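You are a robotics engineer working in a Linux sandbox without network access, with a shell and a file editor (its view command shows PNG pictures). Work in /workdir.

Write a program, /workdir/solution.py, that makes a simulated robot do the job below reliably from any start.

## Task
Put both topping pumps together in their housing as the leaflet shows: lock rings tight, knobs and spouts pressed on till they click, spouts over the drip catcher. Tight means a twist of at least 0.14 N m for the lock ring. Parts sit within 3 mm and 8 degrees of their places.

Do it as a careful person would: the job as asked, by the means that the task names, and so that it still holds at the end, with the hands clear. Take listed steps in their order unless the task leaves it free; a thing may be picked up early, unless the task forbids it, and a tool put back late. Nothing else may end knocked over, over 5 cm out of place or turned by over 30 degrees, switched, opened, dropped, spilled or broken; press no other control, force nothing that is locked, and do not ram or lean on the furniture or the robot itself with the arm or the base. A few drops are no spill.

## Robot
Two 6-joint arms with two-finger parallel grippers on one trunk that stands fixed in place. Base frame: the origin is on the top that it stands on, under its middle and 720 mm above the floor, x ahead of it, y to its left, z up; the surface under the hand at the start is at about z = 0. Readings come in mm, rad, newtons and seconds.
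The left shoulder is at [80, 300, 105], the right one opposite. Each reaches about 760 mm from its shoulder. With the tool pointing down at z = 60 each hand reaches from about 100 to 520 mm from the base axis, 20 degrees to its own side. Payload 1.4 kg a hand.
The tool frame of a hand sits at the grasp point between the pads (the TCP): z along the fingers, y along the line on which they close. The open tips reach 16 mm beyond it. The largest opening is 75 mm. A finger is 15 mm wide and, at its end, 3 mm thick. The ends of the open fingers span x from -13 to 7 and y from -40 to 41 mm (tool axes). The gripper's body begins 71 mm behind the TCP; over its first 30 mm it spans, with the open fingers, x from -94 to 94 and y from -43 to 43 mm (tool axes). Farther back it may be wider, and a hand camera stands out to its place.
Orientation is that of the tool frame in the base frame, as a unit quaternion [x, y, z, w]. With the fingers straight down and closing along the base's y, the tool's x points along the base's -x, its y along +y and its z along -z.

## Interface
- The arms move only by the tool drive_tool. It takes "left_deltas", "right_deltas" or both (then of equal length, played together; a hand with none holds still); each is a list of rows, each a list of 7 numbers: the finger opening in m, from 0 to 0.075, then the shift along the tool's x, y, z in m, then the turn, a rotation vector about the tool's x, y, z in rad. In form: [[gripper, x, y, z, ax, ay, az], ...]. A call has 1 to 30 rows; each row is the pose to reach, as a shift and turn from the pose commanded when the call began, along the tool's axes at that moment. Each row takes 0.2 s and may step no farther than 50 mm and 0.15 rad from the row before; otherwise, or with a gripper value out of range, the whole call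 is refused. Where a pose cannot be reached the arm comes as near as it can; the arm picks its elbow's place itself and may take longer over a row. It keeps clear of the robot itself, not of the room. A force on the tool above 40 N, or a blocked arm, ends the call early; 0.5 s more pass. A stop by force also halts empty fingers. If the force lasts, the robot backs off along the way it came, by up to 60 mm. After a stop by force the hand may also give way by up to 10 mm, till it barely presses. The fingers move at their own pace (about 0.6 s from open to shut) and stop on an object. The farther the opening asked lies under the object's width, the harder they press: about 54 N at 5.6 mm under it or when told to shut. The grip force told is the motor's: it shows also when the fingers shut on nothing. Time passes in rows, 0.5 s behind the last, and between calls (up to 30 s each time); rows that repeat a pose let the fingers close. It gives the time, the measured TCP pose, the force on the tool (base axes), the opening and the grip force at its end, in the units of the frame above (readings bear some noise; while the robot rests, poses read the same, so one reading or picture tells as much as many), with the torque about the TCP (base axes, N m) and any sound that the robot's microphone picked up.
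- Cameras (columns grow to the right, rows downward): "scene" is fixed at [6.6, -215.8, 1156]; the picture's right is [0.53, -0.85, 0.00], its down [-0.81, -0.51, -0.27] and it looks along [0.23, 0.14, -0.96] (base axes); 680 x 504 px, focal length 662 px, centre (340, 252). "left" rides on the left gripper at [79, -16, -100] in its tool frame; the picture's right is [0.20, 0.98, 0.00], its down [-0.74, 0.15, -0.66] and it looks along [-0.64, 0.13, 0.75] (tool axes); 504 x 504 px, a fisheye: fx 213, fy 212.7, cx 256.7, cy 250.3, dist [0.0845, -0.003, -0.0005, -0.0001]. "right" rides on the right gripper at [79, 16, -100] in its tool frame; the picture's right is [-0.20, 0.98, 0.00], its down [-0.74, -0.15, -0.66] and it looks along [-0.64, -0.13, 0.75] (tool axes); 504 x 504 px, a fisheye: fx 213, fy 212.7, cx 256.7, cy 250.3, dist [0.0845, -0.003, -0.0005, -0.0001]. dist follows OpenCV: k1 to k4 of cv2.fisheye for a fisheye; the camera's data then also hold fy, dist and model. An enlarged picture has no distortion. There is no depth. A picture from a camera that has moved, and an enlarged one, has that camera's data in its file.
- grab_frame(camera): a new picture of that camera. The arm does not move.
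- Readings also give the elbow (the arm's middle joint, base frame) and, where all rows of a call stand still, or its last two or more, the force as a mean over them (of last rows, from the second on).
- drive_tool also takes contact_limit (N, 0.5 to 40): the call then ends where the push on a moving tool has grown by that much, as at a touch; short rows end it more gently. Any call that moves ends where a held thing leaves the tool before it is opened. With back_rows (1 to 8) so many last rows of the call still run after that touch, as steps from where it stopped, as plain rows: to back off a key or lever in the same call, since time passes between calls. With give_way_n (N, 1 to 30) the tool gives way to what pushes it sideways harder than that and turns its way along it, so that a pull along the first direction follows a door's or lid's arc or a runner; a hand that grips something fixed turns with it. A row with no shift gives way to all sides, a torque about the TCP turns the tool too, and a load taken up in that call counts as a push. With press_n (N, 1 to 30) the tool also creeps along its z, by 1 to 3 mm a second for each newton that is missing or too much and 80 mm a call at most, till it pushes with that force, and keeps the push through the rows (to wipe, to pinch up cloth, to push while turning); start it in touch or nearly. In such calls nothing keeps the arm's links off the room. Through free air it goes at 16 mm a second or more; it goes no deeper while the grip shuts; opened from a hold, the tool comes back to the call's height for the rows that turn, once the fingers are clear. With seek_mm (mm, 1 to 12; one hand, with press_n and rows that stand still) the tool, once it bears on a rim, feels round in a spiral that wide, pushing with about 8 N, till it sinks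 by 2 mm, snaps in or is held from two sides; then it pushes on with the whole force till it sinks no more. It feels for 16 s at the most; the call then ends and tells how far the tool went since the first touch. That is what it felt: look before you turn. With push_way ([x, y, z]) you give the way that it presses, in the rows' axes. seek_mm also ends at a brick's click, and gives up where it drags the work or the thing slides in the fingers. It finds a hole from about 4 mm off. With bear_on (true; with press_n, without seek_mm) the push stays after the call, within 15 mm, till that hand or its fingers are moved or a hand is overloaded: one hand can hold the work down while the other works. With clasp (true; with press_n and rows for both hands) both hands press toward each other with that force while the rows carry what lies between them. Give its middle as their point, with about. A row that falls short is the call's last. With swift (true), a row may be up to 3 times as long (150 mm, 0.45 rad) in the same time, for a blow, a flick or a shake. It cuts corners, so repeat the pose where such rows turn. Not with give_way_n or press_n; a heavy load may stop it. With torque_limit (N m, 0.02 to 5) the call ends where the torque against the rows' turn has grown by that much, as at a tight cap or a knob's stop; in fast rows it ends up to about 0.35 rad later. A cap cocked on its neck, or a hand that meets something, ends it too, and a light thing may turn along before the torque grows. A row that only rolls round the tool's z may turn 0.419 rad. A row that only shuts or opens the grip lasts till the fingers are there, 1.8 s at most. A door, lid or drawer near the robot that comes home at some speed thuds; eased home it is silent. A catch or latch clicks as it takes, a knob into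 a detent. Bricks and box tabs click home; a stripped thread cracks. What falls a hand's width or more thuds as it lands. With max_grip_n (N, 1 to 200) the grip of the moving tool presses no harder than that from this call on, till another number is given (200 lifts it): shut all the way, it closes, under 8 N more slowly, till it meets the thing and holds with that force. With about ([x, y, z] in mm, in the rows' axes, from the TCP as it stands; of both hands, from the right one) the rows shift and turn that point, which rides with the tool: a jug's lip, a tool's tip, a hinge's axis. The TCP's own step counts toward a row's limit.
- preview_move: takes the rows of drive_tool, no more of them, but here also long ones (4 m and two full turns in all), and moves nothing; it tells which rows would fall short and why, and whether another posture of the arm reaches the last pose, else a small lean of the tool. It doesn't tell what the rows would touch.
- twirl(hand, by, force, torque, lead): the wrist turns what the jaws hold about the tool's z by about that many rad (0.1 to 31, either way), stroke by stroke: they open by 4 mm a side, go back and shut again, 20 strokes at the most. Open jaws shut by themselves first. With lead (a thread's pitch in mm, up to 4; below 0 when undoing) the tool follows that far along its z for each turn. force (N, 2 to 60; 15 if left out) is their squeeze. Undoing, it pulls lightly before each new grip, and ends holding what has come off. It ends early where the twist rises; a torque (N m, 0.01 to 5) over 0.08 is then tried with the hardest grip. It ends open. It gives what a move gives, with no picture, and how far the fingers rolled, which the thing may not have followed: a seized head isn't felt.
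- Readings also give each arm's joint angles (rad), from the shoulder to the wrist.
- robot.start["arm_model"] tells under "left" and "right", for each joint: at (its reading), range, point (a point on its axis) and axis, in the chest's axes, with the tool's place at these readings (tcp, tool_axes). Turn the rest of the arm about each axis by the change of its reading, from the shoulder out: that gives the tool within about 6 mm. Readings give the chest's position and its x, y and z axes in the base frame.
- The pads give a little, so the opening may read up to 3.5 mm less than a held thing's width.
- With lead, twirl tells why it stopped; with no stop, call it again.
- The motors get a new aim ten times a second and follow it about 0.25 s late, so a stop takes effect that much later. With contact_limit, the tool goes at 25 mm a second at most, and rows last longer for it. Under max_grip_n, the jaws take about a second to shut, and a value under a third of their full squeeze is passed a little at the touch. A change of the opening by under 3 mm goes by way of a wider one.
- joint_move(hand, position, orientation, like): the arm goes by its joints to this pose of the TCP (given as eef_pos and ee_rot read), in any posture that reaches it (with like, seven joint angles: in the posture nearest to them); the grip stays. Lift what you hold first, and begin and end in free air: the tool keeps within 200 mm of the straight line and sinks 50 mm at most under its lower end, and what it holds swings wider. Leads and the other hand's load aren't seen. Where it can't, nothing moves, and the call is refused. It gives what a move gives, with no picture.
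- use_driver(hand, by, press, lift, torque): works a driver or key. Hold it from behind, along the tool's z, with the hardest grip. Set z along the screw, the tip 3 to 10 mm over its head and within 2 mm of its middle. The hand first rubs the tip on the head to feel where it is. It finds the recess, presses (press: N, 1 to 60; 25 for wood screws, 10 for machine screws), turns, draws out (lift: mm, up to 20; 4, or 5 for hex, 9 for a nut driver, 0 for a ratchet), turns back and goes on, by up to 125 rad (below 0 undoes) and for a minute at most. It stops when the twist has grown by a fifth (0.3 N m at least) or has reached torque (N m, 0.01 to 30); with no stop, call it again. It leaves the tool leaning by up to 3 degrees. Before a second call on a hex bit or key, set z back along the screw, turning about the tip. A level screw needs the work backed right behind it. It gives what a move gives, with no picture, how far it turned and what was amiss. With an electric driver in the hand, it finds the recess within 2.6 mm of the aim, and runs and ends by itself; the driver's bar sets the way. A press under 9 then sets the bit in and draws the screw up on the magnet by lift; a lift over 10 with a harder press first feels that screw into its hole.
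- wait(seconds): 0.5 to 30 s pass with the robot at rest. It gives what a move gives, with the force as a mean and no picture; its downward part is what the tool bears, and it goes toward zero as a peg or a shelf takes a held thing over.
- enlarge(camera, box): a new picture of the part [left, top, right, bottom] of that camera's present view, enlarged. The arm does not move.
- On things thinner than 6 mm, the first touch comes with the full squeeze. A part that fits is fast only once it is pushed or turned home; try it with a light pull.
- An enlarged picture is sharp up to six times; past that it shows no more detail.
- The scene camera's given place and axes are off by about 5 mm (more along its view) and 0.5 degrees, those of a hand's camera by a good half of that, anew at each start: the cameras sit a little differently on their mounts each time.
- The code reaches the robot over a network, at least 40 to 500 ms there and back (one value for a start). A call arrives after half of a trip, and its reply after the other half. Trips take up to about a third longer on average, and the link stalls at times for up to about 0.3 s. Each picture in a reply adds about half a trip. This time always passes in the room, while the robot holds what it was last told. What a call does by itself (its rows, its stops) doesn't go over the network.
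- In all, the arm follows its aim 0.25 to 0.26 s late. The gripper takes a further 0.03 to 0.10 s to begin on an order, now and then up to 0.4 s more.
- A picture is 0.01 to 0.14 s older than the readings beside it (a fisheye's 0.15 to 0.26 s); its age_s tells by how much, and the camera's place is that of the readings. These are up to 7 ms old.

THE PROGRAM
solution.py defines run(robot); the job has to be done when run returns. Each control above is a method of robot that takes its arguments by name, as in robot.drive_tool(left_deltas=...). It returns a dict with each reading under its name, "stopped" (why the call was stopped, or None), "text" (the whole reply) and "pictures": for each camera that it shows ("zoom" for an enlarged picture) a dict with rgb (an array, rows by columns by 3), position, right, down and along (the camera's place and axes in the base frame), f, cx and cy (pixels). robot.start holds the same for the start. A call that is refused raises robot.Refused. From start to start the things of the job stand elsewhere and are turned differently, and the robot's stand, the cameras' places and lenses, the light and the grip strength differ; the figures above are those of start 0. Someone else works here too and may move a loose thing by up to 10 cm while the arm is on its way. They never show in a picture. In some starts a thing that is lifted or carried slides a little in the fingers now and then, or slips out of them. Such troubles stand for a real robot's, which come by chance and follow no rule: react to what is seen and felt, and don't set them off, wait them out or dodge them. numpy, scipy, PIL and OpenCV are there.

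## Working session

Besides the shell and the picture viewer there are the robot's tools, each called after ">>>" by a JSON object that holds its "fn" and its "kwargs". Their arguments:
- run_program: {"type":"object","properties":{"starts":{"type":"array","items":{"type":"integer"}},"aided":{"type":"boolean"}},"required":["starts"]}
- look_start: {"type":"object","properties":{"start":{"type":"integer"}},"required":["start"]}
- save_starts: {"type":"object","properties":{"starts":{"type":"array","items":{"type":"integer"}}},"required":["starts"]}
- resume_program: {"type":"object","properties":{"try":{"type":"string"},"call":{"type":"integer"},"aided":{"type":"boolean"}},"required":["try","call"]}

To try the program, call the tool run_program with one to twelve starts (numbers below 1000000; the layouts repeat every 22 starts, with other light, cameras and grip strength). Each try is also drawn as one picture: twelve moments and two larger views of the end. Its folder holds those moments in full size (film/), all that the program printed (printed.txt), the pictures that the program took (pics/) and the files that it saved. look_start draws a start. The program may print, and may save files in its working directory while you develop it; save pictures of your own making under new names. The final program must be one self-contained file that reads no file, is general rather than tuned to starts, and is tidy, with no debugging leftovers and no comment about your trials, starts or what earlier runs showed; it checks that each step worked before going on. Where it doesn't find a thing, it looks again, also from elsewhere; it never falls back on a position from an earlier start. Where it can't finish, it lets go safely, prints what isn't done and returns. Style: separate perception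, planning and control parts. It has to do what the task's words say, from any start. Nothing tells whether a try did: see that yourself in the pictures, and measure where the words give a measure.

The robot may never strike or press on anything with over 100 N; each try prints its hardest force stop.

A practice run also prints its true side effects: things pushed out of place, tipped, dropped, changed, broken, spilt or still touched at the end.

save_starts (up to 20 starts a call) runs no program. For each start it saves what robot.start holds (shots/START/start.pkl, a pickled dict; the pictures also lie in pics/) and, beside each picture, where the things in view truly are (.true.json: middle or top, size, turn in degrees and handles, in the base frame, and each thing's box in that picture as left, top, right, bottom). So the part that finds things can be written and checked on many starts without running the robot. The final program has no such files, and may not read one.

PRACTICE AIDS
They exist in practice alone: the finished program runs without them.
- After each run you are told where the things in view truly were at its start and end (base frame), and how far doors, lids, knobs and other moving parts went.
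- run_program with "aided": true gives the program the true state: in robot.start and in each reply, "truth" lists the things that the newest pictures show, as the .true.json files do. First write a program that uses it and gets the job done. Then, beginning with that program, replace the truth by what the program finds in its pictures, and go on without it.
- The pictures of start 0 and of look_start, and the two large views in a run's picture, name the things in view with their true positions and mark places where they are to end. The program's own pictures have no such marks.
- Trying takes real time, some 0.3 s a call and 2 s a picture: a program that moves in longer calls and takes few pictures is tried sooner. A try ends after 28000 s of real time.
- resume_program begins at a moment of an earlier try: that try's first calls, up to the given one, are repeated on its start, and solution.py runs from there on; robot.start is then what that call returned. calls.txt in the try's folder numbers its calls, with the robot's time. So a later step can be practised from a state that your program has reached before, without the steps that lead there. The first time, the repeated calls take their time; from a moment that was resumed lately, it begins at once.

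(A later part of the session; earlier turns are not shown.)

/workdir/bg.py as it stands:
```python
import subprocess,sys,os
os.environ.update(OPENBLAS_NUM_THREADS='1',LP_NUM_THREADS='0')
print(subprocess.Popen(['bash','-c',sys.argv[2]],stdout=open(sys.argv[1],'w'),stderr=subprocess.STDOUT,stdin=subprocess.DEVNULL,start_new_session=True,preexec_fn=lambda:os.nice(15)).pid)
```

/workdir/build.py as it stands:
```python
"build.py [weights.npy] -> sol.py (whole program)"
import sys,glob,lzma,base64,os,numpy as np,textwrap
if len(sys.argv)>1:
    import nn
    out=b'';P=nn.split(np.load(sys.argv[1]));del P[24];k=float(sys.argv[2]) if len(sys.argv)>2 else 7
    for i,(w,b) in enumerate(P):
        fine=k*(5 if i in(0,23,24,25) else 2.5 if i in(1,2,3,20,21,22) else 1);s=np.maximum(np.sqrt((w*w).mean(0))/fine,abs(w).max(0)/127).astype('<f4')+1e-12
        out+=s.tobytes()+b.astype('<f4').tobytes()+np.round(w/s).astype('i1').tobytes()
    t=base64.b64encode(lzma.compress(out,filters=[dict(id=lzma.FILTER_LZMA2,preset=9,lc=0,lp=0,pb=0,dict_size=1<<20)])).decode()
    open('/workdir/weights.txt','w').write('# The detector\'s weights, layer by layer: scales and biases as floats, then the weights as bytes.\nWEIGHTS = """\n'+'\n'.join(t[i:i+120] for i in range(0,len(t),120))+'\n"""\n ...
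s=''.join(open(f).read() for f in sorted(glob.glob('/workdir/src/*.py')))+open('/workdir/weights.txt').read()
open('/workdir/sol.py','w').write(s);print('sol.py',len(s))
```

```bash
cd /workdir; cat train.py; wc -l src/*.py
```

```text
import os,sys,time,glob,pickle,mmap,numpy as np,cv2,nn
cv2.setNumThreads(0)
out,secs,lr0,nproc=sys.argv[1],float(sys.argv[2]),float(sys.argv[3]),int(sys.argv[4]);start=sys.argv[5] if len(sys.argv)>5 else None;REAL=float(os.environ.get('REAL',0))
sh=np.frombuffer(mmap.mmap(-1,nn.NP*12),'f4').reshape(3,-1);Wt,M,V2=sh
if start: Wt[:]=np.load(start)
else: nn.init(Wt,np.random.default_rng(0))
me=0
for i in range(1,nproc):
    if os.fork()==0: me=i;break
rng=np.random.default_rng();U=rng.uniform;NOISE=rng.normal(size=(400,400,3)).astype('f4');NOISE=NOISE*.7+NOISE[...,:1]*.5
def source(pat):
    pool=[]
    while 1:
        while len(pool)<5000:
            fs=glob.glob(pat)
            try: d=pickle.load(open(fs[rng.integers(len(fs))],'rb'));pool+=[d[i] for i in rng.permutation(len(d))[:max(1,len(d)//3)]]
            except Exception: pass
        i=rng.integers(len(pool));pool[i],pool[-1]=pool[-1],pool[i];j,L=pool.pop();yield cv2.cvtColor(cv2.imdecode(np.frombuffer(j,'u1'),1),cv2.COLOR_BGR2RGB),L.copy()
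AUG=float(os.environ.get('AUG',1))
def aug(im,L,real=False):
    if real:
        s=np.exp(rng.normal(0,.15)) if U()<.5 else 1;a=U(0,7) if s!=1 else 0;A=s*np.array([[np.cos(a),-np.sin(a)],[np.sin(a),np.cos(a)]]);w=(L[:,4]>0)/L[:,3]**2;hw=np.array(im.shape[1::-1])
        c=L[rng.choice(len(L),p=w/w.sum()),1:3]+U(-70,70,2) if w.sum() and U()<.8 else U(0,1,2)*hw;c=np.clip(c,96,hw-96).round();t=96-A@c
        im=cv2.warpAffine(im,np.c_[A,t],(192,192),flags=cv2.INTER_CUBIC if s!=1 else cv2.INTER_NEAREST);L[:,1:3]=L[:,1:3]@A.T+t;L[:,3]/=s;L=L[(abs(L[:,1:3]-95.5)<np.where(L[:,4:5]>0,99,130)).all(1)]
    for k in(0,1):
        if U()<.5: im=cv2.flip(im,1-k);L[:,1+k]=191-L[:,1+k]
    if U()<.5: im=cv2.transpose(im);L[:,1:3]=L[:,[2,1]]
    if U()>AUG: return im,L
    s=U(.75,1.25);im=cv2.transform(im.astype('f4'),(np.exp(rng.normal(0,.035,3)+rng.normal(0,.1))[:,None]*(s*np.eye(3)+(1-s)/3)))
    if U()<(.2 if real else .7): im=cv2.GaussianBlur(im,(0,0),U(.3,1.15))
    if U()<(.3 if real else .9): y,x=rng.integers(0,208,2);im=cv2.scaleAdd(NOISE[y:y+192,x:x+192],U(0,2)**2,im)
    if not real and U()<.8: a=U(.2,1.3);im=cv2.addWeighted(im,1+a,cv2.GaussianBlur(im,(0,0),U(.8,1.6)),-a,0)
    return cv2.convertScaleAbs(cv2.max(im,(0,0,0,0))),L
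E=lambda k,d:float(os.environ.get(k,d))
class Soap:
    def __init__(s,w): s.m=np.zeros_like(w);s.v=np.zeros_like(w);s.C=[np.zeros((n,n),'f4') for n in w.shape];s.Q=None;s.t=0;s.next=5;s.n=0
    def __call__(s,g):
        s.t+=1
        for C,h in zip(s.C,(g,g.T)): C*=.993;C+=h@h.T
        if s.t>=s.next:
            s.next=s.t+min(100,s.t//2+2);Q=[np.linalg.eigh(C+1e-12*np.eye(len(C),dtype='f4'))[1] for C in s.C]
            if s.Q: s.v=((Q[0].T@s.Q[0])**2)@s.v@((s.Q[1].T@Q[1])**2)
            s.Q=Q
        s.m*=B1;s.m+=(1-B1)*g
        if not s.Q: return 0*g
        A,B=s.Q;r=A.T@g@B;s.v*=.985;s.v+=.015*r*r;s.n+=1
        return A@((A.T@s.m@B)/(np.sqrt(s.v/(1-.985**s.n))+1e-7))@B.T
HOM=E('HOM',.15);AUX=E('AUX',.5);B1=E('B1',.9);nn.WO,nn.WS=E('WO',1),E('WS',1);nn.WX=E('WX',0);WD=E('WD',.02);NB=int(E('NB',3))
S=source('data/s*.pkl');R=source('data/r*.pkl');loc=Wt.copy();net=nn.Net(loc);t0=tl=time.time();it=0;acc=0;upd=np.zeros(nn.NP,'f4');UP=nn.split(upd);gn=None;opt=[Soap(np.vstack(p)) for p in UP];shared=Soap(np.zeros((97,4),'f4'))
ema=Wt.copy();LRX=1
while (x:=(time.time()-t0)/secs)<1:
    loc[:]=Wt;net.gf[:]=0;nn.AUX=AUX*max(.1,1-1.5*x);nb=NB+int(NB*x)
    for b in range(nb): net.track=max(1/(it+1),.03)*(b==0);B=[aug(*next(R),True) if U()<REAL else aug(*next(S)) for i in range(2)];acc=acc+nn.step(net,*zip(*B))
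    net.mu[-1]=net.mu[-2];MU=[np.tile(m,sp[0]**2).astype('f4') for m,sp in zip(net.mu,nn.SPEC)]
    for (w,b),m in zip(net.G,MU): w-=m[:,None]*b
    g=net.gf;g/=nb;n=np.linalg.norm(g);it+=1
    if not np.isfinite(n): continue
    gn=n if gn is None else .95*gn+.05*min(n,2*gn);g*=min(1,1.5*gn/n);lr=np.float32(LRX*lr0*min(1,it/60)*min(1,(1-x)/.85+.005))
    for i,((w,b),m) in enumerate(zip(UP,MU)):
        G=np.vstack(net.G[i]);u=opt[i](G)
        if i==len(UP)-1: u=.5*u+.5*np.tile(shared(G.reshape(97,-1,4).sum(1)),nn.K)
        u*=(256/len(w))**.5;w[:]=u[:-1]+WD*net.P[i][0];b[:]=u[-1]-m@w-net.lev[i]*np.maximum(0,1-net.rate[i]/HOM)*4
    Wt-=lr*upd
    if me==0: ema+=max(.003,4/(it+4))*(Wt-ema)
    if it%50==1: REAL,LRX=map(float,open('ctl.txt').read().split())
    if me==0 and time.time()-tl>min(secs/10.3,300):
        tl=time.time();print(f'{tl-t0:.0f}s it {it} heat {acc[1]/acc[0]:.3f} err {np.exp(acc[2]/acc[0]):.3f} scale {acc[3]/acc[0]:.3f} aux {acc[4]/acc[0]:.3f} gn {gn:.1f} w {np.linalg.norm(Wt):.0f}',flush=True);acc=0;np.save(out,Wt);np.save('ema.npy',ema)
if me==0: np.save(out,Wt)
   309 src/0_models.py
   687 src/1_perception.py
   582 src/2_planning.py
   126 src/3_control.py
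   646 src/4_task.py
  2350 total
```

```bash
cd /workdir; cp ema.npy ema_b.npy; python3 build.py ema_b.npy; echo '{"patience":8,"skip":1}' > cfg.json; cat harness.py; cat > q4.sh <<'E'
while pgrep -f "train.py w3.npy" >/dev/null; do sleep 5; done
cp w3.npy w4_start.npy; echo "0.55 1" > ctl.txt
OPENBLAS_NUM_THREADS=1 WO=1.3 WS=.6 NB=6 python3 train.py w4.npy 16000 0.0009 2 w4_start.npy
E
python3 bg.py train4.log 'sh q4.sh'; ls data/r*.pkl | wc -l; du -sh data; df -h . | tail -1
```

```text
sol.py 513911
"dev harness: logs, checkpoints. cfg.json: until (kind or 'survey'), resume (checkpoint path), extra (module with go(job,W))"
import sys,os,time,pickle,json,traceback,io,shutil,numpy as np
import sol
from sol import *
np.set_printoptions(suppress=True,linewidth=200,precision=1)
NAME={'housing':'pump housing','catcher':'drip catcher','jar':'pump jar','body':'pump body','ball':'valve ball','spring':'return spring','plunger':'plunger','ring':'lock ring','brown knob':'pump knob','red knob':'pump knob','spout':'spout'}
LOG=None;DEPTH=0;W=None;JOB=None
def log(*a): print(f'{W.n:4d} {W.t:6.1f}'+' '*DEPTH,*a,file=LOG,flush=True)
def slim(r):
    r=dict(r);r['pictures']={k:dict(p,rgb=cv2.imencode('.png',np.asarray(p['rgb']))[1].tobytes()) for k,p in r.get('pictures',{}).items()};return r
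class Wrap:
    def __init__(s,robot,start=None,n=0):
        s._r=robot;s.Refused=robot.Refused;s.start=start or robot.start;s.n=n;s.t=0;s.f=open('calls.pkl','wb');s.truth=robot.start.get('truth') or []
        pickle.dump((n,'start',{},s.start),s.f)
    def __getattr__(s,name):
        def call(**kw):
            try: r=getattr(s._r,name)(**kw)
            except s.Refused as e: log('REFUSED',name,e);raise
            s.n+=1;s.t=r.get('time_s',s.t);pickle.dump((s.n,name,kw,slim(r)),s.f);s.f.flush()
            s.truth=r.get('truth') or []
            if name not in('grab_frame','enlarge'):
                for h in HANDS:
                    if h+'_deltas' in kw or kw.get('hand')==h:
                        o={k:v for k,v in kw.items() if 'deltas' not in k}
                        snd=[l for l in r['text'].split('\n') if not l.startswith(('left_','right_','left joints allow','right joints allow','time_s','chest','truth')) and l.strip()]
                        log('.',h[0],len(kw.get(h+'_deltas',[])),o or '',np.array(r[h+'_eef_pos']),'F',np.array(r.get(h+'_mean force',r[h+'_ft_force'])),'T',r[h+'_ft_torque'],'w',r[h+'_width'],r['stopped'] or '',' | '.join(snd)[:300])
            return r
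        return call
def true_of(t):
    c=[u for u in W.truth if u['name']==NAME.get(t.kind)]
    if c:
        u=min(c,key=lambda u:norm(u['centre']-t.middle))
        if norm(u['centre']-t.middle)<60: return u
def gauge(world):
    "planar motion that takes truth into the world frame"
    P=[(t.middle,np.array(u['centre'])) for t in world.things if not t.hand and t.kind!='spout' for u in [true_of(t)] if u]
    if len(P)<3: return np.eye(4)
    a,b=map(np.array,zip(*P));w=np.ones(len(a))
    for k in range(8):
        ma,mb=w@a/w.sum(),w@b/w.sum();A,B=a-ma,b-mb
        G=shift(*ma[:2])@turn(Z,np.arctan2(w@(B[:,0]*A[:,1]-B[:,1]*A[:,0]),w@(A*B)[:,:2].sum(1)))@shift(*-mb[:2])
        w=1/(1+(norm(carry(G,b)-a,axis=1)/2)**2)
    return G
def errors(world,least=0):
    G=gauge(world);out=[]
    for t in world.things:
        u=true_of(t)
        if u:
            e=t.middle-carry(G,np.array([u['centre']]))[0];d=np.degrees(lean(t.pose))
            if t.hand or norm(e)>least: out.append(f"{'*'*bool(t.hand)}{t.kind} {e} {d:.0f}/{u['tilt']}")
        elif not least or t.hand: out.append(f"{t.kind} @{t.middle.round()} {np.degrees(lean(t.pose)):.0f}")
    return '; '.join(out)
def show(a):
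    if isinstance(a,Move): return f"<{a.part.kind} {a.hand} from {a.part.middle.round()} to {a.place.pose[:3,3].round()} w{a.grasp['width']} g{a.grasp['pose'][:3,3]} gz{a.grasp['pose'][:3,2]} tilt {180-np.degrees(lean(a.take)):.0f}/{180-np.degrees(lean(a.give)):.0f}>"
    if isinstance(a,(Thing,Step)): return a.kind
    if isinstance(a,np.ndarray): return str(a[:3,3] if a.shape==(4,4) else a) if a.size<17 else '..'
    return str(a) if isinstance(a,(str,int,float,bool,np.number,np.bool_)) else '_'
class Saver(pickle.Pickler):
    def persistent_id(s,o):
        if isinstance(o,Wrap): return 'robot'
        if isinstance(o,Detector): return 'det'
        if isinstance(o,np.ndarray) and o.dtype==np.uint8 and o.ndim==3: return o.shape
class Loader(pickle.Unpickler):
    def persistent_load(s,k): return W if k=='robot' else Detector() if k=='det' else np.broadcast_to(np.uint8(0),k)
def load(path): Assembly.setbacks=0;return Loader(open(path,'rb')).load()
def checkpoint(job): Saver(open(f'ck{W.n}.pkl','wb')).dump(job)
def trace(cls,name,before=None,after=None):
    f=getattr(cls,name,None)
    if not f: return
    def g(self,*a,**k):
        global DEPTH
        if before: before(self)
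        log(name,*map(show,a));DEPTH+=1;t0=time.process_time()
        try: r=f(self,*a,**k)
        except Setback as e:
            if not getattr(e,'told',0): log('SETBACK',e);e.told=1
            raise
        finally: DEPTH-=1
        if after: after(self,r)
        if isinstance(r,(bool,np.bool_,float,str)) and r is not True: log('->',name,r)
        return r
    setattr(cls,name,g)
def dump_view(world,v):
    pickle.dump(dict(call=v.call,cam=v.camera,pose=v.pose,n=sum(len(i) for i,j in v.matches.values()),opening=v.width,tools=v.tools,mount=world.cameras[v.camera].mount if v.camera!='scene' else None,
        things=[(t.kind,t.pose if t in world.things and t.since<=v.number and not t.hand else p,h,f) for t,p,h,f in v.snap]+[(t.kind,t.pose,None,t.fitted) for t in world.things if t.since<=v.number and all(t is not s[0] for s in v.snap)]),VF);VF.flush()
def instrument():
    for n in 'travel back_off inspect search post_watcher take let_go align set_down put_in insert check_seat recover clear_hands press_home stroke lower approach slip_in hand_over'.split()+CFG.get('trace',[]): trace(Assembly,n)
    def snap(s,views):
        for v in views: v.snap=[(t,t.pose,t.hand,t.fitted) for t in s.world.things]
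        log('seen',[f'{v.camera[0]}{sum(len(i) for i,j in v.matches.values())}' for v in views],errors(s.world,3))
    trace(Assembly,'look',after=snap)
    def done(s,r):
        if 'leaflet' in s.world.missing() and CFG.get('hack'):
            m=np.mean([t.middle for t in s.world.things if 'board' in t.kind],0);t=Thing('leaflet',shift(m[0]+260,m[1])@turn(Z,-PI/2),s.world.count);s.world.things.append(t);s.world.memory=s.world.memory.extended([t])
        log('survey',to_step(gauge(s.world))*[1,1,1,1e3,1e3,1e3],errors(s.world),'MISSING',s.world.missing());checkpoint(s)
        if CFG.get('until')=='survey': raise Stop
    trace(Assembly,'survey',after=done)
    trace(Assembly,'make_move',before=checkpoint);trace(Assembly,'tighten',before=checkpoint);trace(Assembly,'point_spout',before=checkpoint)
    for n in CFG.get('ck',[]): trace(Assembly,n,before=checkpoint)
    f=Assembly.persist
    def persist(s,kind,*a):
        if kind==CFG.get('until'): raise Stop
        try: return f(s,kind,*a)
        except Setback:
            if not CFG.get('skip') or kind=='hands': raise
            log('SETBACK GIVEUP',kind);print('GIVEUP',kind)
            if len(a)>1: return
            st=next(filter(s.open_sides,STEPS));gone=s.open_sides(st);dead={st.kind}
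            for x in STEPS:
                if x.base in dead or x.kind=='ring' and 'plunger' in dead: dead.add(x.kind)
                if x.kind in dead: x.sides=tuple(y for y in x.sides if y not in gone)
    Assembly.persist=persist
    if 'steps' in CFG: STEPS[:]=[replace(s,sides=tuple(x for x in s.sides if x in CFG.get('sides',(-1,0,1)))) for s in STEPS if s.kind in CFG['steps']]
    av=World.add_view
    def add_view(w,*a,**k):
        v=av(w,*a,**k);v.call=W.n;v.snap=[(t,t.pose,t.hand,t.fitted) for t in w.things if w.count>40];v.tools={h:(JOB.rig.joints(h),JOB.rig.width(h)) for h in HANDS};v.width=None if v.camera=='scene' else JOB.rig.width(v.camera);return v
    World.add_view=add_view
    rm=World.remember
    def remember(w,keep=0):
        for v in w.views[:len(w.views)-keep]*(len(w.views)>keep): dump_view(w,v)
        rm(w,keep)
    World.remember=remember
    pm=sol.plan_move
    def plan(*a,**k):
        t0=time.process_time();m=pm(*a,**k);log('plan',show(m),f'{time.process_time()-t0:.1f}s');return m
    sol.plan_move=plan
class Stop(Exception): pass
def run(robot):
    global LOG,W,CFG,VF,JOB
    CFG=json.load(open('/workdir/cfg.json'));LOG=open('log.txt','w');VF=open('views.pkl','wb');instrument()
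    if CFG.get('resume'):
        p='/workdir/runs/'+CFG['resume'];W=Wrap(robot,pickle.load(open(os.path.dirname(p)+'/calls.pkl','rb'))[3],int(p.split('/ck')[1][:-4]));JOB=job=load(p);job.rig.reading={**job.rig.reading,**robot.start};Assembly.survey=lambda s:None
    else: W=Wrap(robot);JOB=job=Assembly(W)
    if 'patience' in CFG: Assembly.PATIENCE=CFG['patience']
    try:
        if CFG.get('extra'): __import__(CFG['extra']).go(job,W,log)
        else: job.assemble()
    except Stop: pass
    except Exception: traceback.print_exc(file=LOG);print(traceback.format_exc().splitlines()[-1])
    try:
        if CFG.get('until')!='survey': job.recover();job.persist('hands',job.clear_hands)
    except Exception: traceback.print_exc(file=LOG)
    job.world.remember();log('END cpu',time.process_time(),len(job.fitted));print('done',len(job.done),'fitted',len(job.fitted),'missing',job.world.missing())
10336
41
1.4G	data
/dev/vda        252G   10G   72G  13% /
```

>>> {"fn": "run_program", "kwargs": {"starts": [132,134,136,140], "aided": true}}

```text
start 132: the program ran to its end; ended at 1182 s after 795 calls; force stops 0; side effects: none; picture: runs/021_start132/film.png
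truly, at the start (base frame, mm): pump housing middle [303.0, -25.0, 41.0], turned -90.0 degrees; drip catcher middle [252.0, -493.0, 10.0], turned 175.0 degrees; pump jar middle [433.0, 378.0, 55.0], turned -41.0 degrees; pump body middle [371.0, 237.0, 65.0], turned 81.0 degrees; valve ball middle [266.0, 233.0, 16.0], turned 166.0 degrees; return spring middle [464.0, 7.0, 35.0], turned 168.0 degrees; plunger middle [280.0, 187.0, 50.0], turned -2.0 degrees; pump jar middle [418.0, -366.0, 58.0], turned 95.0 degrees; pump body middle [387.0, -208.0, 65.0], turned 36.0 degrees; valve ball middle [512.0, -180.0, 8.0], turned 3.0 degrees; return spring middle [92.0, 26.0, 35.0], turned 139.0 degrees; plunger middle [282.0, -207.0, 50.0], turned 14.0 degrees; lock ring middle [70.0, 130.0, 9.0], turned -173.0 degrees; pump knob middle [453.0, 70.0, 13.0], turned -1.0 degrees; spout middle [184.0, 233.0, 9.0], turned 167.0 degrees; lock ring middle [181.0, -359.0, 14.0], turned 76.0 degrees
truly, at the end (base frame, mm): pump housing middle [302.0, -26.0, 41.0], turned -89.0 degrees; drip catcher middle [234.0, -26.0, 19.0], turned -90.0 degrees; pump jar middle [335.0, 27.0, 62.0], turned -89.0 degrees; pump body middle [336.0, -77.0, 83.0], turned -88.0 degrees; plunger middle [350.0, 28.0, 146.0], turned -31.0 degrees; pump jar middle [336.0, -77.0, 62.0], turned 91.0 degrees; pump body middle [334.0, 27.0, 83.0], turned -89.0 degrees; plunger middle [352.0, -77.0, 146.0], turned 136.0 degrees; lock ring middle [350.0, 27.0, 137.0], turned -156.0 degrees; pump knob middle [350.0, 28.0, 191.0], turned 61.0 degrees; spout middle [267.0, -79.0, 145.0], turned -88.0 degrees; lock ring middle [352.0, -77.0, 137.0], turned -13.0 degrees; pump knob middle [352.0, -77.0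, 191.0], turned -159.0 degrees; spout middle [265.0, 26.0, 145.0], turned -90.0 degrees
ring: stopped in row 17 (left hand): the held thing left the tool; the commanded pose is now the measured one
ring: stopped in row 15 (left hand): the held thing left the tool; the commanded pose is now the measured one
ring: stopped in row 18 (left hand): the held thing left the tool; the commanded pose is now the measured one
ring: stopped in row 17 (left hand): the held thing left the tool; the commanded pose is now the measured one
ring: stopped in row 19 (left hand): the held thing left the tool; the commanded pose is now the measured one
ring: stopped in row 17 (left hand): the held thing left the tool; the commanded pose is now the measured one
ring: stopped in row 23 (left hand): the held thing left the tool; the commanded pose is now the measured one
ring: stopped in row 19 (left hand): the held thing left the tool; the commanded pose is now the measured one
GIVEUP ring
brown knob: it didn't click
spout: it didn't click
done 17 fitted 17 missing []

start 134: the program ran to its end; ended at 1111 s after 680 calls; force stops 0; side effects: none; picture: runs/021_start134/film.png
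truly, at the start (base frame, mm): pump housing middle [303.0, 175.0, 41.0], turned -90.0 degrees; drip catcher middle [385.0, -253.0, 10.0], turned -179.0 degrees; pump jar middle [380.0, 571.0, 55.0], turned -3.0 degrees; pump body middle [406.0, 375.0, 64.0], turned -91.0 degrees; valve ball middle [105.0, 484.0, 8.0], turned 148.0 degrees; return spring middle [503.0, 573.0, 35.0], turned 109.0 degrees; plunger middle [134.0, 363.0, 42.0], turned -7.0 degrees; pump jar middle [406.0, -132.0, 58.0], turned 0.0 degrees; pump body middle [413.0, -22.0, 65.0], turned -90.0 degrees; valve ball middle [245.0, -173.0, 16.0], turned -172.0 degrees; return spring middle [471.0, 79.0, 11.0], turned 176.0 degrees; plunger middle [147.0, 306.0, 42.0], turned 43.0 degrees; lock ring middle [294.0, 321.0, 17.0], turned 65.0 degrees; pump knob middle [116.0, 588.0, 13.0], turned 111.0 degrees; spout middle [311.0, 545.0, 8.0], turned -116.0 degrees; lock ring middle [451.0, 155.0, 9.0], turned 141.0 degrees
truly, at the end (base frame, mm): pump housing middle [303.0, 175.0, 41.0], turned -90.0 degrees; drip catcher middle [381.0, -238.0, 10.0], turned 17.0 degrees; pump jar middle [336.0, 227.0, 62.0], turned -90.0 degrees; pump body middle [335.0, 226.0, 83.0], turned -90.0 degrees; plunger middle [351.0, 227.0, 146.0], turned 128.0 degrees; pump jar middle [336.0, 124.0, 62.0], turned -90.0 degrees; pump body middle [336.0, 124.0, 83.0], turned -90.0 degrees; plunger middle [352.0, 124.0, 146.0], turned -166.0 degrees; lock ring middle [351.0, 227.0, 137.0], turned 155.0 degrees; pump knob middle [351.0, 227.0, 191.0], turned 82.0 degrees; spout middle [267.0, 226.0, 145.0], turned -89.0 degrees; lock ring middle [352.0, 124.0, 137.0], turned -178.0 degrees; pump knob middle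 [352.0, 124.0, 191.0], turned -91.0 degrees; spout middle [267.0, 125.0, 145.0], turned -90.0 degrees
spring: the fingers didn't get round the spring
ring: the ring doesn't lie as planned
ring: stopped in row 14 (left hand): the held thing left the tool; the commanded pose is now the measured one
ring: stopped in row 17 (left hand): the held thing left the tool; the commanded pose is now the measured one
ring: stopped in row 20 (left hand): the held thing left the tool; the commanded pose is now the measured one
ring: stopped in row 15 (left hand): the held thing left the tool; the commanded pose is now the measured one
spout: it didn't click
spout: it didn't click
catcher: there is no clear way
catcher: there is no clear way
catcher: there is no clear way
catcher: there is no clear way
catcher: there is no clear way
catcher: there is no clear way
catcher: there is no clear way
catcher: there is no clear way
GIVEUP catcher
done 16 fitted 16 missing []

start 136: the program ran to its end; ended at 1764 s after 1356 calls; force stops 0; side effects: none; picture: runs/021_start136/film.png
truly, at the start (base frame, mm): pump housing middle [325.0, -212.0, 41.0], turned -94.0 degrees; drip catcher middle [364.0, -765.0, 10.0], turned -175.0 degrees; pump jar middle [384.0, 79.0, 58.0], turned -142.0 degrees; pump body middle [413.0, -28.0, 65.0], turned -90.0 degrees; return spring middle [350.0, 169.0, 35.0], turned 3.0 degrees; plunger middle [84.0, -48.0, 42.0], turned -152.0 degrees; pump jar middle [583.0, -566.0, 50.0], turned 160.0 degrees; pump body middle [413.0, -422.0, 65.0], turned -90.0 degrees; valve ball middle [66.0, -161.0, 8.0], turned -164.0 degrees; return spring middle [242.0, -398.0, 43.0], turned -52.0 degrees; plunger middle [374.0, -485.0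, 50.0], turned 14.0 degrees; lock ring middle [90.0, 54.0, 9.0], turned 173.0 degrees; pump knob middle [402.0, 176.0, 13.0], turned 170.0 degrees; spout middle [200.0, 76.0, 17.0], turned 0.0 degrees; lock ring middle [375.0, -665.0, 9.0], turned 114.0 degrees; pump knob middle [475.0, -342.0, 13.0], turned -96.0 degrees
truly, at the end (base frame, mm): pump housing middle [325.0, -212.0, 41.0], turned -94.0 degrees; drip catcher middle [258.0, -208.0, 19.0], turned -94.0 degrees; pump jar middle [355.0, -265.0, 62.0], turned -94.0 degrees; pump body middle [362.0, -163.0, 83.0], turned -92.0 degrees; plunger middle [243.0, 16.0, 19.0], turned 20.0 degrees; pump jar middle [362.0, -163.0, 62.0], turned 87.0 degrees; pump body middle [355.0, -265.0, 83.0], turned -94.0 degrees; plunger middle [372.0, -266.0, 146.0], turned 68.0 degrees; lock ring middle [90.0, 54.0, 9.0], turned 173.0 degrees; pump knob middle [402.0, 176.0, 13.0], turned 170.0 degrees; spout middle [293.0, -159.0, 145.0], turned -93.0 degrees; lock ring middle [371.0, -266.0, 137.0], turned -161.0 degrees; pump knob middle [372.0, -266.0, 191.0], turned -147.0 degrees; spout middle [287.0, -261.0, 145.0], turned -93.0 degrees; teal drying board middle [334.0, -471.0, 23.0], turned -90.0 degrees
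jar: the jar wasn't seen where it had been
plunger: it didn't go in
plunger: it didn't go in
plunger: stopped in row 12 (right hand): the held thing left the tool; the commanded pose is now the measured one
plunger: the plunger wasn't found
plunger: the plunger wasn't found
plunger: the plunger wasn't found
plunger: stopped in row 24 (right hand): the arm was blocked (hand on something outside); the commanded pose is now the measured one
plunger: the fingers missed the plunger
GIVEUP plunger
ring: stopped in row 14 (right hand): the held thing left the tool; the commanded pose is now the measured one
ring: stopped in row 14 (right hand): the held thing left the tool; the commanded pose is now the measured one
done 14 fitted 14 missing ['leaflet']

start 140: the program ran to its end; ended at 1466 s after 871 calls; force stops 0; side effects: none; picture: runs/021_start140/film.png
truly, at the start (base frame, mm): pump housing middle [319.0, -223.0, 41.0], turned -10.0 degrees; drip catcher middle [322.0, -735.0, 10.0], turned 30.0 degrees; pump jar middle [497.0, 101.0, 56.0], turned 7.0 degrees; pump body middle [381.0, -22.0, 65.0], turned 11.0 degrees; return spring middle [264.0, 184.0, 35.0], turned 158.0 degrees; plunger middle [514.0, -73.0, 36.0], turned -82.0 degrees; pump jar middle [496.0, -542.0, 56.0], turned 71.0 degrees; pump body middle [413.0, -422.0, 65.0], turned -90.0 degrees; valve ball middle [6.0, -463.0, 8.0], turned 107.0 degrees; return spring middle [105.0, -88.0, 35.0], turned 153.0 degrees; plunger middle [69.0, -638.0, 42.0], turned 26.0 degrees; lock ring middle [330.0, 182.0, 9.0], turned -159.0 degrees; pump knob middle [298.0, -42.0, 21.0], turned 171.0 degrees; spout middle [255.0, 91.0, 16.0], turned 169.0 degrees; lock ring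 middle [180.0, -486.0, 14.0], turned 67.0 degrees; pump knob middle [202.0, -627.0, 13.0], turned 85.0 degrees
truly, at the end (base frame, mm): pump housing middle [320.0, -224.0, 41.0], turned -10.0 degrees; drip catcher middle [308.0, -291.0, 19.0], turned 170.0 degrees; pump jar middle [274.0, -184.0, 62.0], turned -9.0 degrees; pump body middle [377.0, -199.0, 83.0], turned -10.0 degrees; plunger middle [277.0, -168.0, 146.0], turned 40.0 degrees; pump jar middle [377.0, -200.0, 62.0], turned 170.0 degrees; pump body middle [274.0, -184.0, 83.0], turned -9.0 degrees; plunger middle [379.0, -183.0, 146.0], turned 137.0 degrees; lock ring middle [277.0, -168.0, 137.0], turned 165.0 degrees; pump knob middle [277.0, -168.0, 191.0], turned -138.0 degrees; spout middle [264.0, -252.0, 145.0], turned -9.0 degrees; lock ring middle [379.0, -184.0, 137.0], turned -107.0 degrees; pump knob middle [379.0, -183.0, 191.0], turned 106.0 degrees; spout middle [364.0, -267.0, 145.0], turned -10.0 degrees; teal drying board middle [338.0, -470.0, 23.0], turned -90.0 degrees
spring: the spring wasn't seen where it had been
plunger: the fingers didn't get round the plunger
plunger: the plunger wasn't seen where it had been
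ring: stopped in row 16 (right hand): the held thing left the tool; the commanded pose is now the measured one
ring: stopped in row 15 (right hand): the held thing left the tool; the commanded pose is now the measured one
ring: stopped in row 15 (right hand): the held thing left the tool; the commanded pose is now the measured one
ring: stopped in row 16 (right hand): the held thing left the tool; the commanded pose is now the measured one
ring: stopped in row 14 (right hand): the held thing left the tool; the commanded pose is now the measured one
ring: stopped in row 14 (right hand): the held thing left the tool; the commanded pose is now the measured one
ring: stopped in row 17 (right hand): the held thing left the tool; the commanded pose is now the measured one
ring: stopped in row 13 (right hand): the held thing left the tool; the commanded pose is now the measured one
GIVEUP ring
done 17 fitted 17 missing []
```

```bash
cd /workdir; sed -n 1,330p src/4_task.py
```

```text
# ======================================================================================================
# TASK
# ======================================================================================================

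ASIDE = [-1.5, 0.0, 1.0, 1.45, 0.0, 0.0]
SURVEY = [[-0.07, -0.01, 1.77, 1.16, -0.61, 1.78], [-1.15, -0.2, 1.86, 1.09, -0.43, 1.75],
          [-1.64, -0.44, 2.12, 1.41, -0.74, 1.26], [-1.6, -0.41, 1.96, 1.47, -0.25, 1.79],
          [0.75, -0.43, 1.84, 1.46, 0.02, 1.52], [0.36, 0.4, 1.13, 1.32, 0.33, -1.24],
          [0.82, -0.19, 1.81, 1.36, 0.46, -1.55], [-0.2, 0.09, 1.71, 1.18, 0.52, -1.74],
          [-1.03, -0.46, 1.92, 1.47, 0.22, -1.47]]
ASIDES = (0j, 0j, 1.8 + 0j, -0.9 + 1.6j, -0.9 - 1.6j, -3 + 0j, 1.5 + 2.6j, 1.5 - 2.6j)
CAUGHT = 4.5   # a part that stays this far over its aim has caught on something


class Handler:
    """Looking, taking and letting go."""

    def __init__(self, robot):
        self.rig = Rig(robot)
        self.world = World({hand: self.rig.mount(hand) for hand in HANDS})
        self.random = np.random.default_rng(1)

    @property
    def held(self):
        return next((thing for thing in self.world.things if thing.hand), None)

    def load(self, hand):
        return self.held if self.held and self.held.hand == hand else None

    def tool(self, hand):
        return self.world.cameras[hand].links(self.rig.joints(hand))[-1]

    def joints_for(self, hand, tools):
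        joints = self.world.cameras[hand].solve(tools)
        if (joint_room(hand, joints) < -0.02).any():
            raise Setback("the place is out of reach")
        return joints

    # ---- Moving

    def travel(self, hand, goal):
        """Goes to a posture round all that is in the way. Tells whether there was a way."""
        start, load = self.rig.joints(hand), self.load(hand)
        if abs(goal - start).max() < 0.02:
            return True
        space = Space(self.world, hand, [self.rig.joints(OTHER[hand])])
        opening = load.width if load else self.rig.opening[hand]
        path = space.path(start, goal, opening, load, self.random)
        if path is not None:
            path = divided(path, 12)[1:]
            speeds = np.interp(space.clearance(path, opening, load), [15, space.FAR], [100, 200 if load else 240])
            self.rig.move({hand: path}, speeds, HANDLING[load.kind].weight if load else 0.0)
        return path is not None

    def travel_to(self, hand, tool):
        goal, other = self.joints_for(hand, tool), OTHER[hand]
        if not (self.travel(hand, goal) or self.travel(other, mirrored(other, ASIDE)) and self.travel(hand, goal)):
            raise Setback("there is no clear way")

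    def reach(self, hand, *tools, speed=80, free=True):
        """Goes through tool poses in straight lines."""
        line, load = [self.tool(hand)], self.load(hand)
        for tool in tools:
            line += list(nudged(line[-1], np.outer(np.arange(1, 9) / 8, step_between(line[-1], tool))))
        weight = HANDLING[load.kind].weight if load else 0.0
        self.rig.move({hand: self.joints_for(hand, np.array(line[1:]))}, speed, weight, free)

    def back_off(self, hand):
        """Leaves along the fingers, or lifts a held part, as far as the arm can."""
        tool, ways = self.tool(hand), np.linspace(0, STAND_OFF, 9)
        tools = shift(z=ways) @ tool if self.load(hand) else tool @ shift(z=-ways)
        joints = self.world.cameras[hand].solve(tools)
        joints = joints[:1 + np.cumprod(joint_room(hand, joints[1:]) > 0).sum()]
        gaps = Space(self.world, hand).clearance(joints, self.rig.width(hand), self.load(hand))
        gaps = gaps[np.cumprod(gaps > min(0, gaps[0]) - 2) > 0]
        if farthest := np.argmax(gaps.clip(None, 12) + 0.1 * np.arange(len(gaps))):
            self.reach(hand, tools[farthest])

    # ---- Looking

    def view(self, camera, box=None):
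        picture = self.rig.picture(camera, box)
        if camera == "scene":
            return self.world.add_view(camera, picture)
        opening = None if self.rig.opening[camera] < 15 else self.rig.width(camera)
        return self.world.add_view(camera, picture, self.rig.joints(camera), opening)

    def close_up(self, camera, point):
        """A list with an enlarged view of a point, if the camera has it in sight."""
        if camera == "scene":
            pose = camera_pose(self.rig.robot.start["pictures"][camera])
        else:
            pose = self.tool(camera) @ self.world.cameras[camera].mount
        box = self.rig.box_around(camera, carry(inv(pose), point[None])[0], 270)
        return [self.view(camera, box)] if box else []

    def look(self, hand, point=None, closely=False):
        """Takes the hand's view and, of a point, enlarged views with the other cameras, and updates the world."""
        self.world.remember(keep=5)
        cameras = [] if point is None else ["scene", OTHER[hand]] + [hand] * closely
        views = [view for camera in cameras for view in self.close_up(camera, point)] + [self.view(hand)]
        self.world.adjust()
        if part := self.held:
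            tool = self.tool(part.hand)
            self.world.follow(part, views, [(tool @ grip, gripped(tool, grip)) for grip in slips(part.in_hand)])
            part.in_hand = inv(tool) @ part.pose
        if self.world.revise(views):
            self.world.adjust()
        return views

    def scan(self):
        """The scene camera's view of the table, in enlarged tiles."""
        picture = self.rig.robot.start["pictures"]["scene"]
        table = np.mgrid[-40:621:60, -800:641:60, 0:101:100].reshape(3, -1).T
        pixels = pixels_of(picture, carry(inv(camera_pose(picture)), table))
        size = np.array(picture["rgb"].shape[1::-1])
        corners = [size * (x, y) for x in (0, 0.32, 0.64) for y in (0, 0.32, 0.64)]
        return [self.view("scene", np.r_[corner, corner + 0.36 * size].astype(int).tolist()) for corner in corners
                if (abs(pixels - corner - 0.18 * size) < 0.16 * size).all(1).any()]

    def survey(self):
        """Finds the things and calibrates the arms, from postures above everything on the table."""
        world, rig = self.world, self.rig
        rig.move({hand: [np.r_[rig.joints(hand)[0], 0.1, 1.1, 1.45, 0, rig.joints(hand)[5]], mirrored(hand, ASIDE)]
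                  for hand in HANDS}, 200)
        world.discover(self.scan())
        world.adjust()
        for posture in SURVEY:
            rig.move({hand: [mirrored(hand, posture)] for hand in HANDS}, 220)
            for hand in HANDS:
                self.view(hand)
            world.adjust()
            world.discover(world.views, [kind for kind, shape in SHAPES.items() if shape.flat])
        for _ in range(2):
            for view in world.views:
                world.register(view)
            world.adjust(4)
            for thing in list(world.things):
                world.forget(thing)
            world.discover(world.views)
            world.adjust(4)

    def inspect(self, point):
        """Looks at a point with a free hand, from a new side."""
        postures, free = {hand: self.rig.joints(hand) for hand in HANDS}, [hand for hand in HANDS if not self.load(hand)]
        for hand, goal in plan_looks(self.world, postures, free, point, self.random):
            if self.travel(hand, goal):
                return self.look(hand, point, closely=True)
        return []

    def search(self, kind, hints):
        """Looks for a missing thing: where there are hints first, then all over the table. Tells whether it was found."""
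        grid = np.mgrid[80:541:230, -690:571:210, 10:11].reshape(3, -1).T
        points, known = [*hints, *hints, None, *self.random.permutation(grid), None], len(self.world.all(kind))
        while points and len(self.world.all(kind)) == known:
            point = points.pop(0)
            if self.scan() if point is None else self.inspect(point):
                self.world.discover([view for view in self.world.views if view.number >= self.world.last_loss])
                fresh = [spot for spot in self.world.hints(kind) if all(norm(spot - hint) > 70 for hint in hints)]
                hints, points = hints + fresh[:1], fresh[:1] * 2 + points
        return len(self.world.all(kind)) > known

    def post_watcher(self, hand, tools, point):
        """Sets the other hand where it sees a point and leaves room for this one's tool poses."""
        other = OTHER[hand]
        postures = [self.rig.joints(hand), *self.joints_for(hand, np.array(tools))]
        choices = plan_watch(self.world, other, self.rig.joints(other), postures, point, self.random)
        any(self.travel(other, goal) for goal in [*choices, mirrored(other, ASIDE)])

    # ---- Taking and letting go

    def approach(self, move):
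        """Brings the open fingers round a part, by sight."""
        part, hand, planned = move.part, move.hand, move.take
        part.failed_takes += (planned,)   # until it has worked
        self.rig.opening[hand] = Space(self.world, hand).roomiest_opening(planned, move.grasp["width"])
        self.travel_to(hand, planned @ shift(z=-STAND_OFF))
        unseen = all(support_for(part, self.look(hand, point, closely=True)) < 0.4 for point in (None, part.middle))
        if unseen and not (part.fitted or part.hand):
            if all(support_for(part, self.inspect(part.middle)) < 0.4 for _ in range(2)):
                self.world.forget(part)
                self.search(part.kind, [part.middle])
            raise Setback(f"the {part.kind} wasn't seen where it had been")
        for nearness in (2, 5):
            if not close_to(move.take, planned, 7, 0.15):
                part.failed_takes = part.failed_takes[:-1]
                raise Setback(f"the {part.kind} doesn't lie as planned")
            self.reach(hand, move.take @ shift(z=0.8 * (inv(move.take) @ self.tool(hand))[Z, 3]), move.take)
            if not close_to(self.tool(hand), move.take, 6, 0.1):
                break
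            self.look(hand)
            if close_to(self.tool(hand), move.take, nearness, 0.025 * nearness):
                return
        self.back_off(hand)
        self.disturbed(part, hand)
        raise Setback(f"the fingers didn't get round the {part.kind}")

    def disturbed(self, part, hand):
        """Looks anew for a part that the fingers may have pushed."""
        self.world.remember()
        self.world.loosen(part, spread=part.belief and ADRIFT)
        self.look(hand, part.middle)

    def take(self, move):
        part, hand, width = move.part, move.hand, move.grasp["width"]
        self.approach(move)
        self.world.remember()
        opening = self.rig.opening[hand]
        if not max(0.4, width - 5) < self.rig.grip(hand, HANDLING[part.kind].squeeze) < width + 5.5:
            self.rig.open(hand, opening)
            self.back_off(hand)
            self.disturbed(part, hand)
            raise Setback(f"the fingers missed the {part.kind}")
        if giver := part.hand:
            self.rig.open(giver, opening_for(self.rig.width(giver) + 8))
        self.world.loosen(part)
        part.failed_takes = ()
        amiss = to_step(inv(self.tool(hand)) @ move.take) * [1, 0, 1, 0, 1, 0]   # the pads set the rest right
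        part.hand, part.in_hand, part.width = hand, to_pose(amiss) @ inv(move.grasp["pose"]), self.rig.width(hand)
        if giver:
            self.reach(giver, self.tool(giver) @ shift(z=-STAND_OFF))
        elif part.lift:
            x, y, z = way_out(part)
            self.reach(hand, *shift(x, y, [0, z]) @ self.tool(hand))
            part.lift = LIFT

    def let_go(self, part):
        hand = part.hand
        self.world.remember()
        self.rig.relax(hand)
        part.pose, part.hand = self.tool(hand) @ part.in_hand, None
        self.rig.open(hand, Space(self.world, hand).roomiest_opening(self.tool(hand), part.width + 1))
        self.world.loosen(part)

    def align(self, move, height):
        """Brings the held part, by sight, right over its place."""
        part, hand = move.part, move.hand
        for _ in range(4):
            self.look(hand, move.place.mouth)
            if not close_to(inv(part.in_hand), move.grasp["pose"], 6, 0.15):
                raise Setback(f"the {part.kind} slid in the fingers")
            wanted = shift(z=height) @ move.give
            if close_to(part.pose, wanted @ part.in_hand, 3.5, 0.05):
                return
            if not close_to(self.tool(hand), wanted, 25, 0.3):
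                raise Setback("the place has moved")
            self.reach(hand, wanted)

    def height(self, move):
        """How far the held part is over its place."""
        return self.tool(move.hand)[Z, 3] - move.give[Z, 3]

    def lower(self, move, height, depth, aside=0j, feel=False):
        """Lowers the held part between two heights over its place. Gives how far it fell short."""
        hand, gate = move.hand, max(depth, height - 20)
        self.align(move, height)
        self.reach(hand, *shift(aside.real, aside.imag, [height, gate]) @ move.give, speed=25, free=False)
        if feel and self.height(move) > gate + CAUGHT:
            self.rig.seek(hand, -self.tool(hand)[Z, :3])
            aside = complex(*(self.tool(hand) - move.give)[:2, 3])
        if gate > depth and self.height(move) < gate + CAUGHT:
            self.reach(hand, shift(aside.real, aside.imag, depth) @ move.give, speed=50, free=False)
        return self.height(move) - depth

    def withdraw(self, move, height):
        self.reach(move.hand, shift(z=height - self.height(move)) @ self.tool(move.hand))

    def insert(self, move, height, depth, feel_from=len(ASIDES)):
        """Lowers the held part into or onto something. Where it catches, it is tried a little aside,
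        and from a given attempt on it feels round for the hole."""
        for attempt, aside in enumerate(ASIDES):
            if self.lower(move, height, depth, aside, feel=attempt >= feel_from) < CAUGHT or self.rig.heard("snap"):
                return
            self.withdraw(move, height)
        move.part.failed_grasps += (inv(move.part.in_hand),)
        raise Setback("it didn't go in")

    def set_down(self, move):
        self.travel_to(move.hand, shift(z=move.place.rise) @ move.give)
        if move.place.base:
            self.insert(move, move.place.rise, -1.5, feel_from=0)
        elif self.lower(move, move.place.rise, -1.5) > 16:
            self.back_off(move.hand)
            move.part.stopovers = ()
            raise Setback("something is in the way")
        self.let_go(move.part)
        self.back_off(move.hand)
        self.look(move.hand, move.part.middle)

    def hand_over(self, move):
        self.travel_to(move.hand, move.give)
        self.look(move.hand, move.place.pose[:3, 3])
        self.take(replace(move, hand=OTHER[move.hand], grasp=move.place.next_grasp, start_turn=np.eye(4)))


@dataclass
class Step:
    """One step of the leaflet."""
    kind: str
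    base: str            # the kind of thing that the part goes into or onto
    seat: tuple          # its place there; x is mirrored for the left pump
    stops: tuple         # heights above that place at which it is lined up
    drop: float = 0.0    # the height at which it is let go
    sides: tuple = (-1, 1)
    clicks: bool = False
    feel_from: int = len(ASIDES)   # the first attempt that feels round; a long part would swivel in the fingers
    play: float = 5.0    # how far aside of its place it may be seen


STEPS = [
    Step("jar", "housing", (51.7, 33, 12), (80,)),
    BODIES := Step("body", "jar", (0, 16, 14), (98, 18), feel_from=1),
    Step("ball", "body", (0, 0, 2), (126,), drop=120),
    Step("spring", "body", (0, 0, 8), (116,), drop=84),
    Step("plunger", "body", (0, 0, 78), (46,), play=14),
    Step("ring", "body", (0, 0, 108), (63, 14), play=10),
    Step("brown knob", "plunger", (0, 0, 74), (18,), sides=(-1,), clicks=True, feel_from=2),
    Step("red knob", "plunger", (0, 0, 74), (18,), sides=(1,), clicks=True, feel_from=2),
    SPOUTS := Step("spout", "body", (0, -54.3, 91.4), (19,), clicks=True, feel_from=0),
    Step("catcher", "housing", (0, -67.8, 9), (18,), sides=(0,)),
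]
# The parts that go into the housing with a corner leading: that corner, and its way in legs.
# Each point: how far it is beyond its place along x, y and z, and how steeply the part dips toward it along x and y.
LEAD_INS = {
    "jar": ((0, 55), [[(-6, -6, 77, 0, 0.13), (-6, -6, 63, 0, 0.13)], [(-6, 5, 62, 0, 0.13), (-6, 5, 59, 0, 0)],
                      [(-3, 2, 45, 0, 0), (4, 0, 36, 0, 0), (4, 0, 13, 0, 0)], [(0, 0, -1.5, 0, 0)]]),
    "catcher": ((90, 26), [[(-6, -5.5, 16, 0.04, 0.14), (-6, -5.5, 1, 0.04, 0.14)],
                           [(8, 7, 1, 0.04, 0.14), (7, 6, 0, 0.04, 0), (6, 4, -1, 0, -0.02), (0, 0, -1.5, 0, 0)]]),
```

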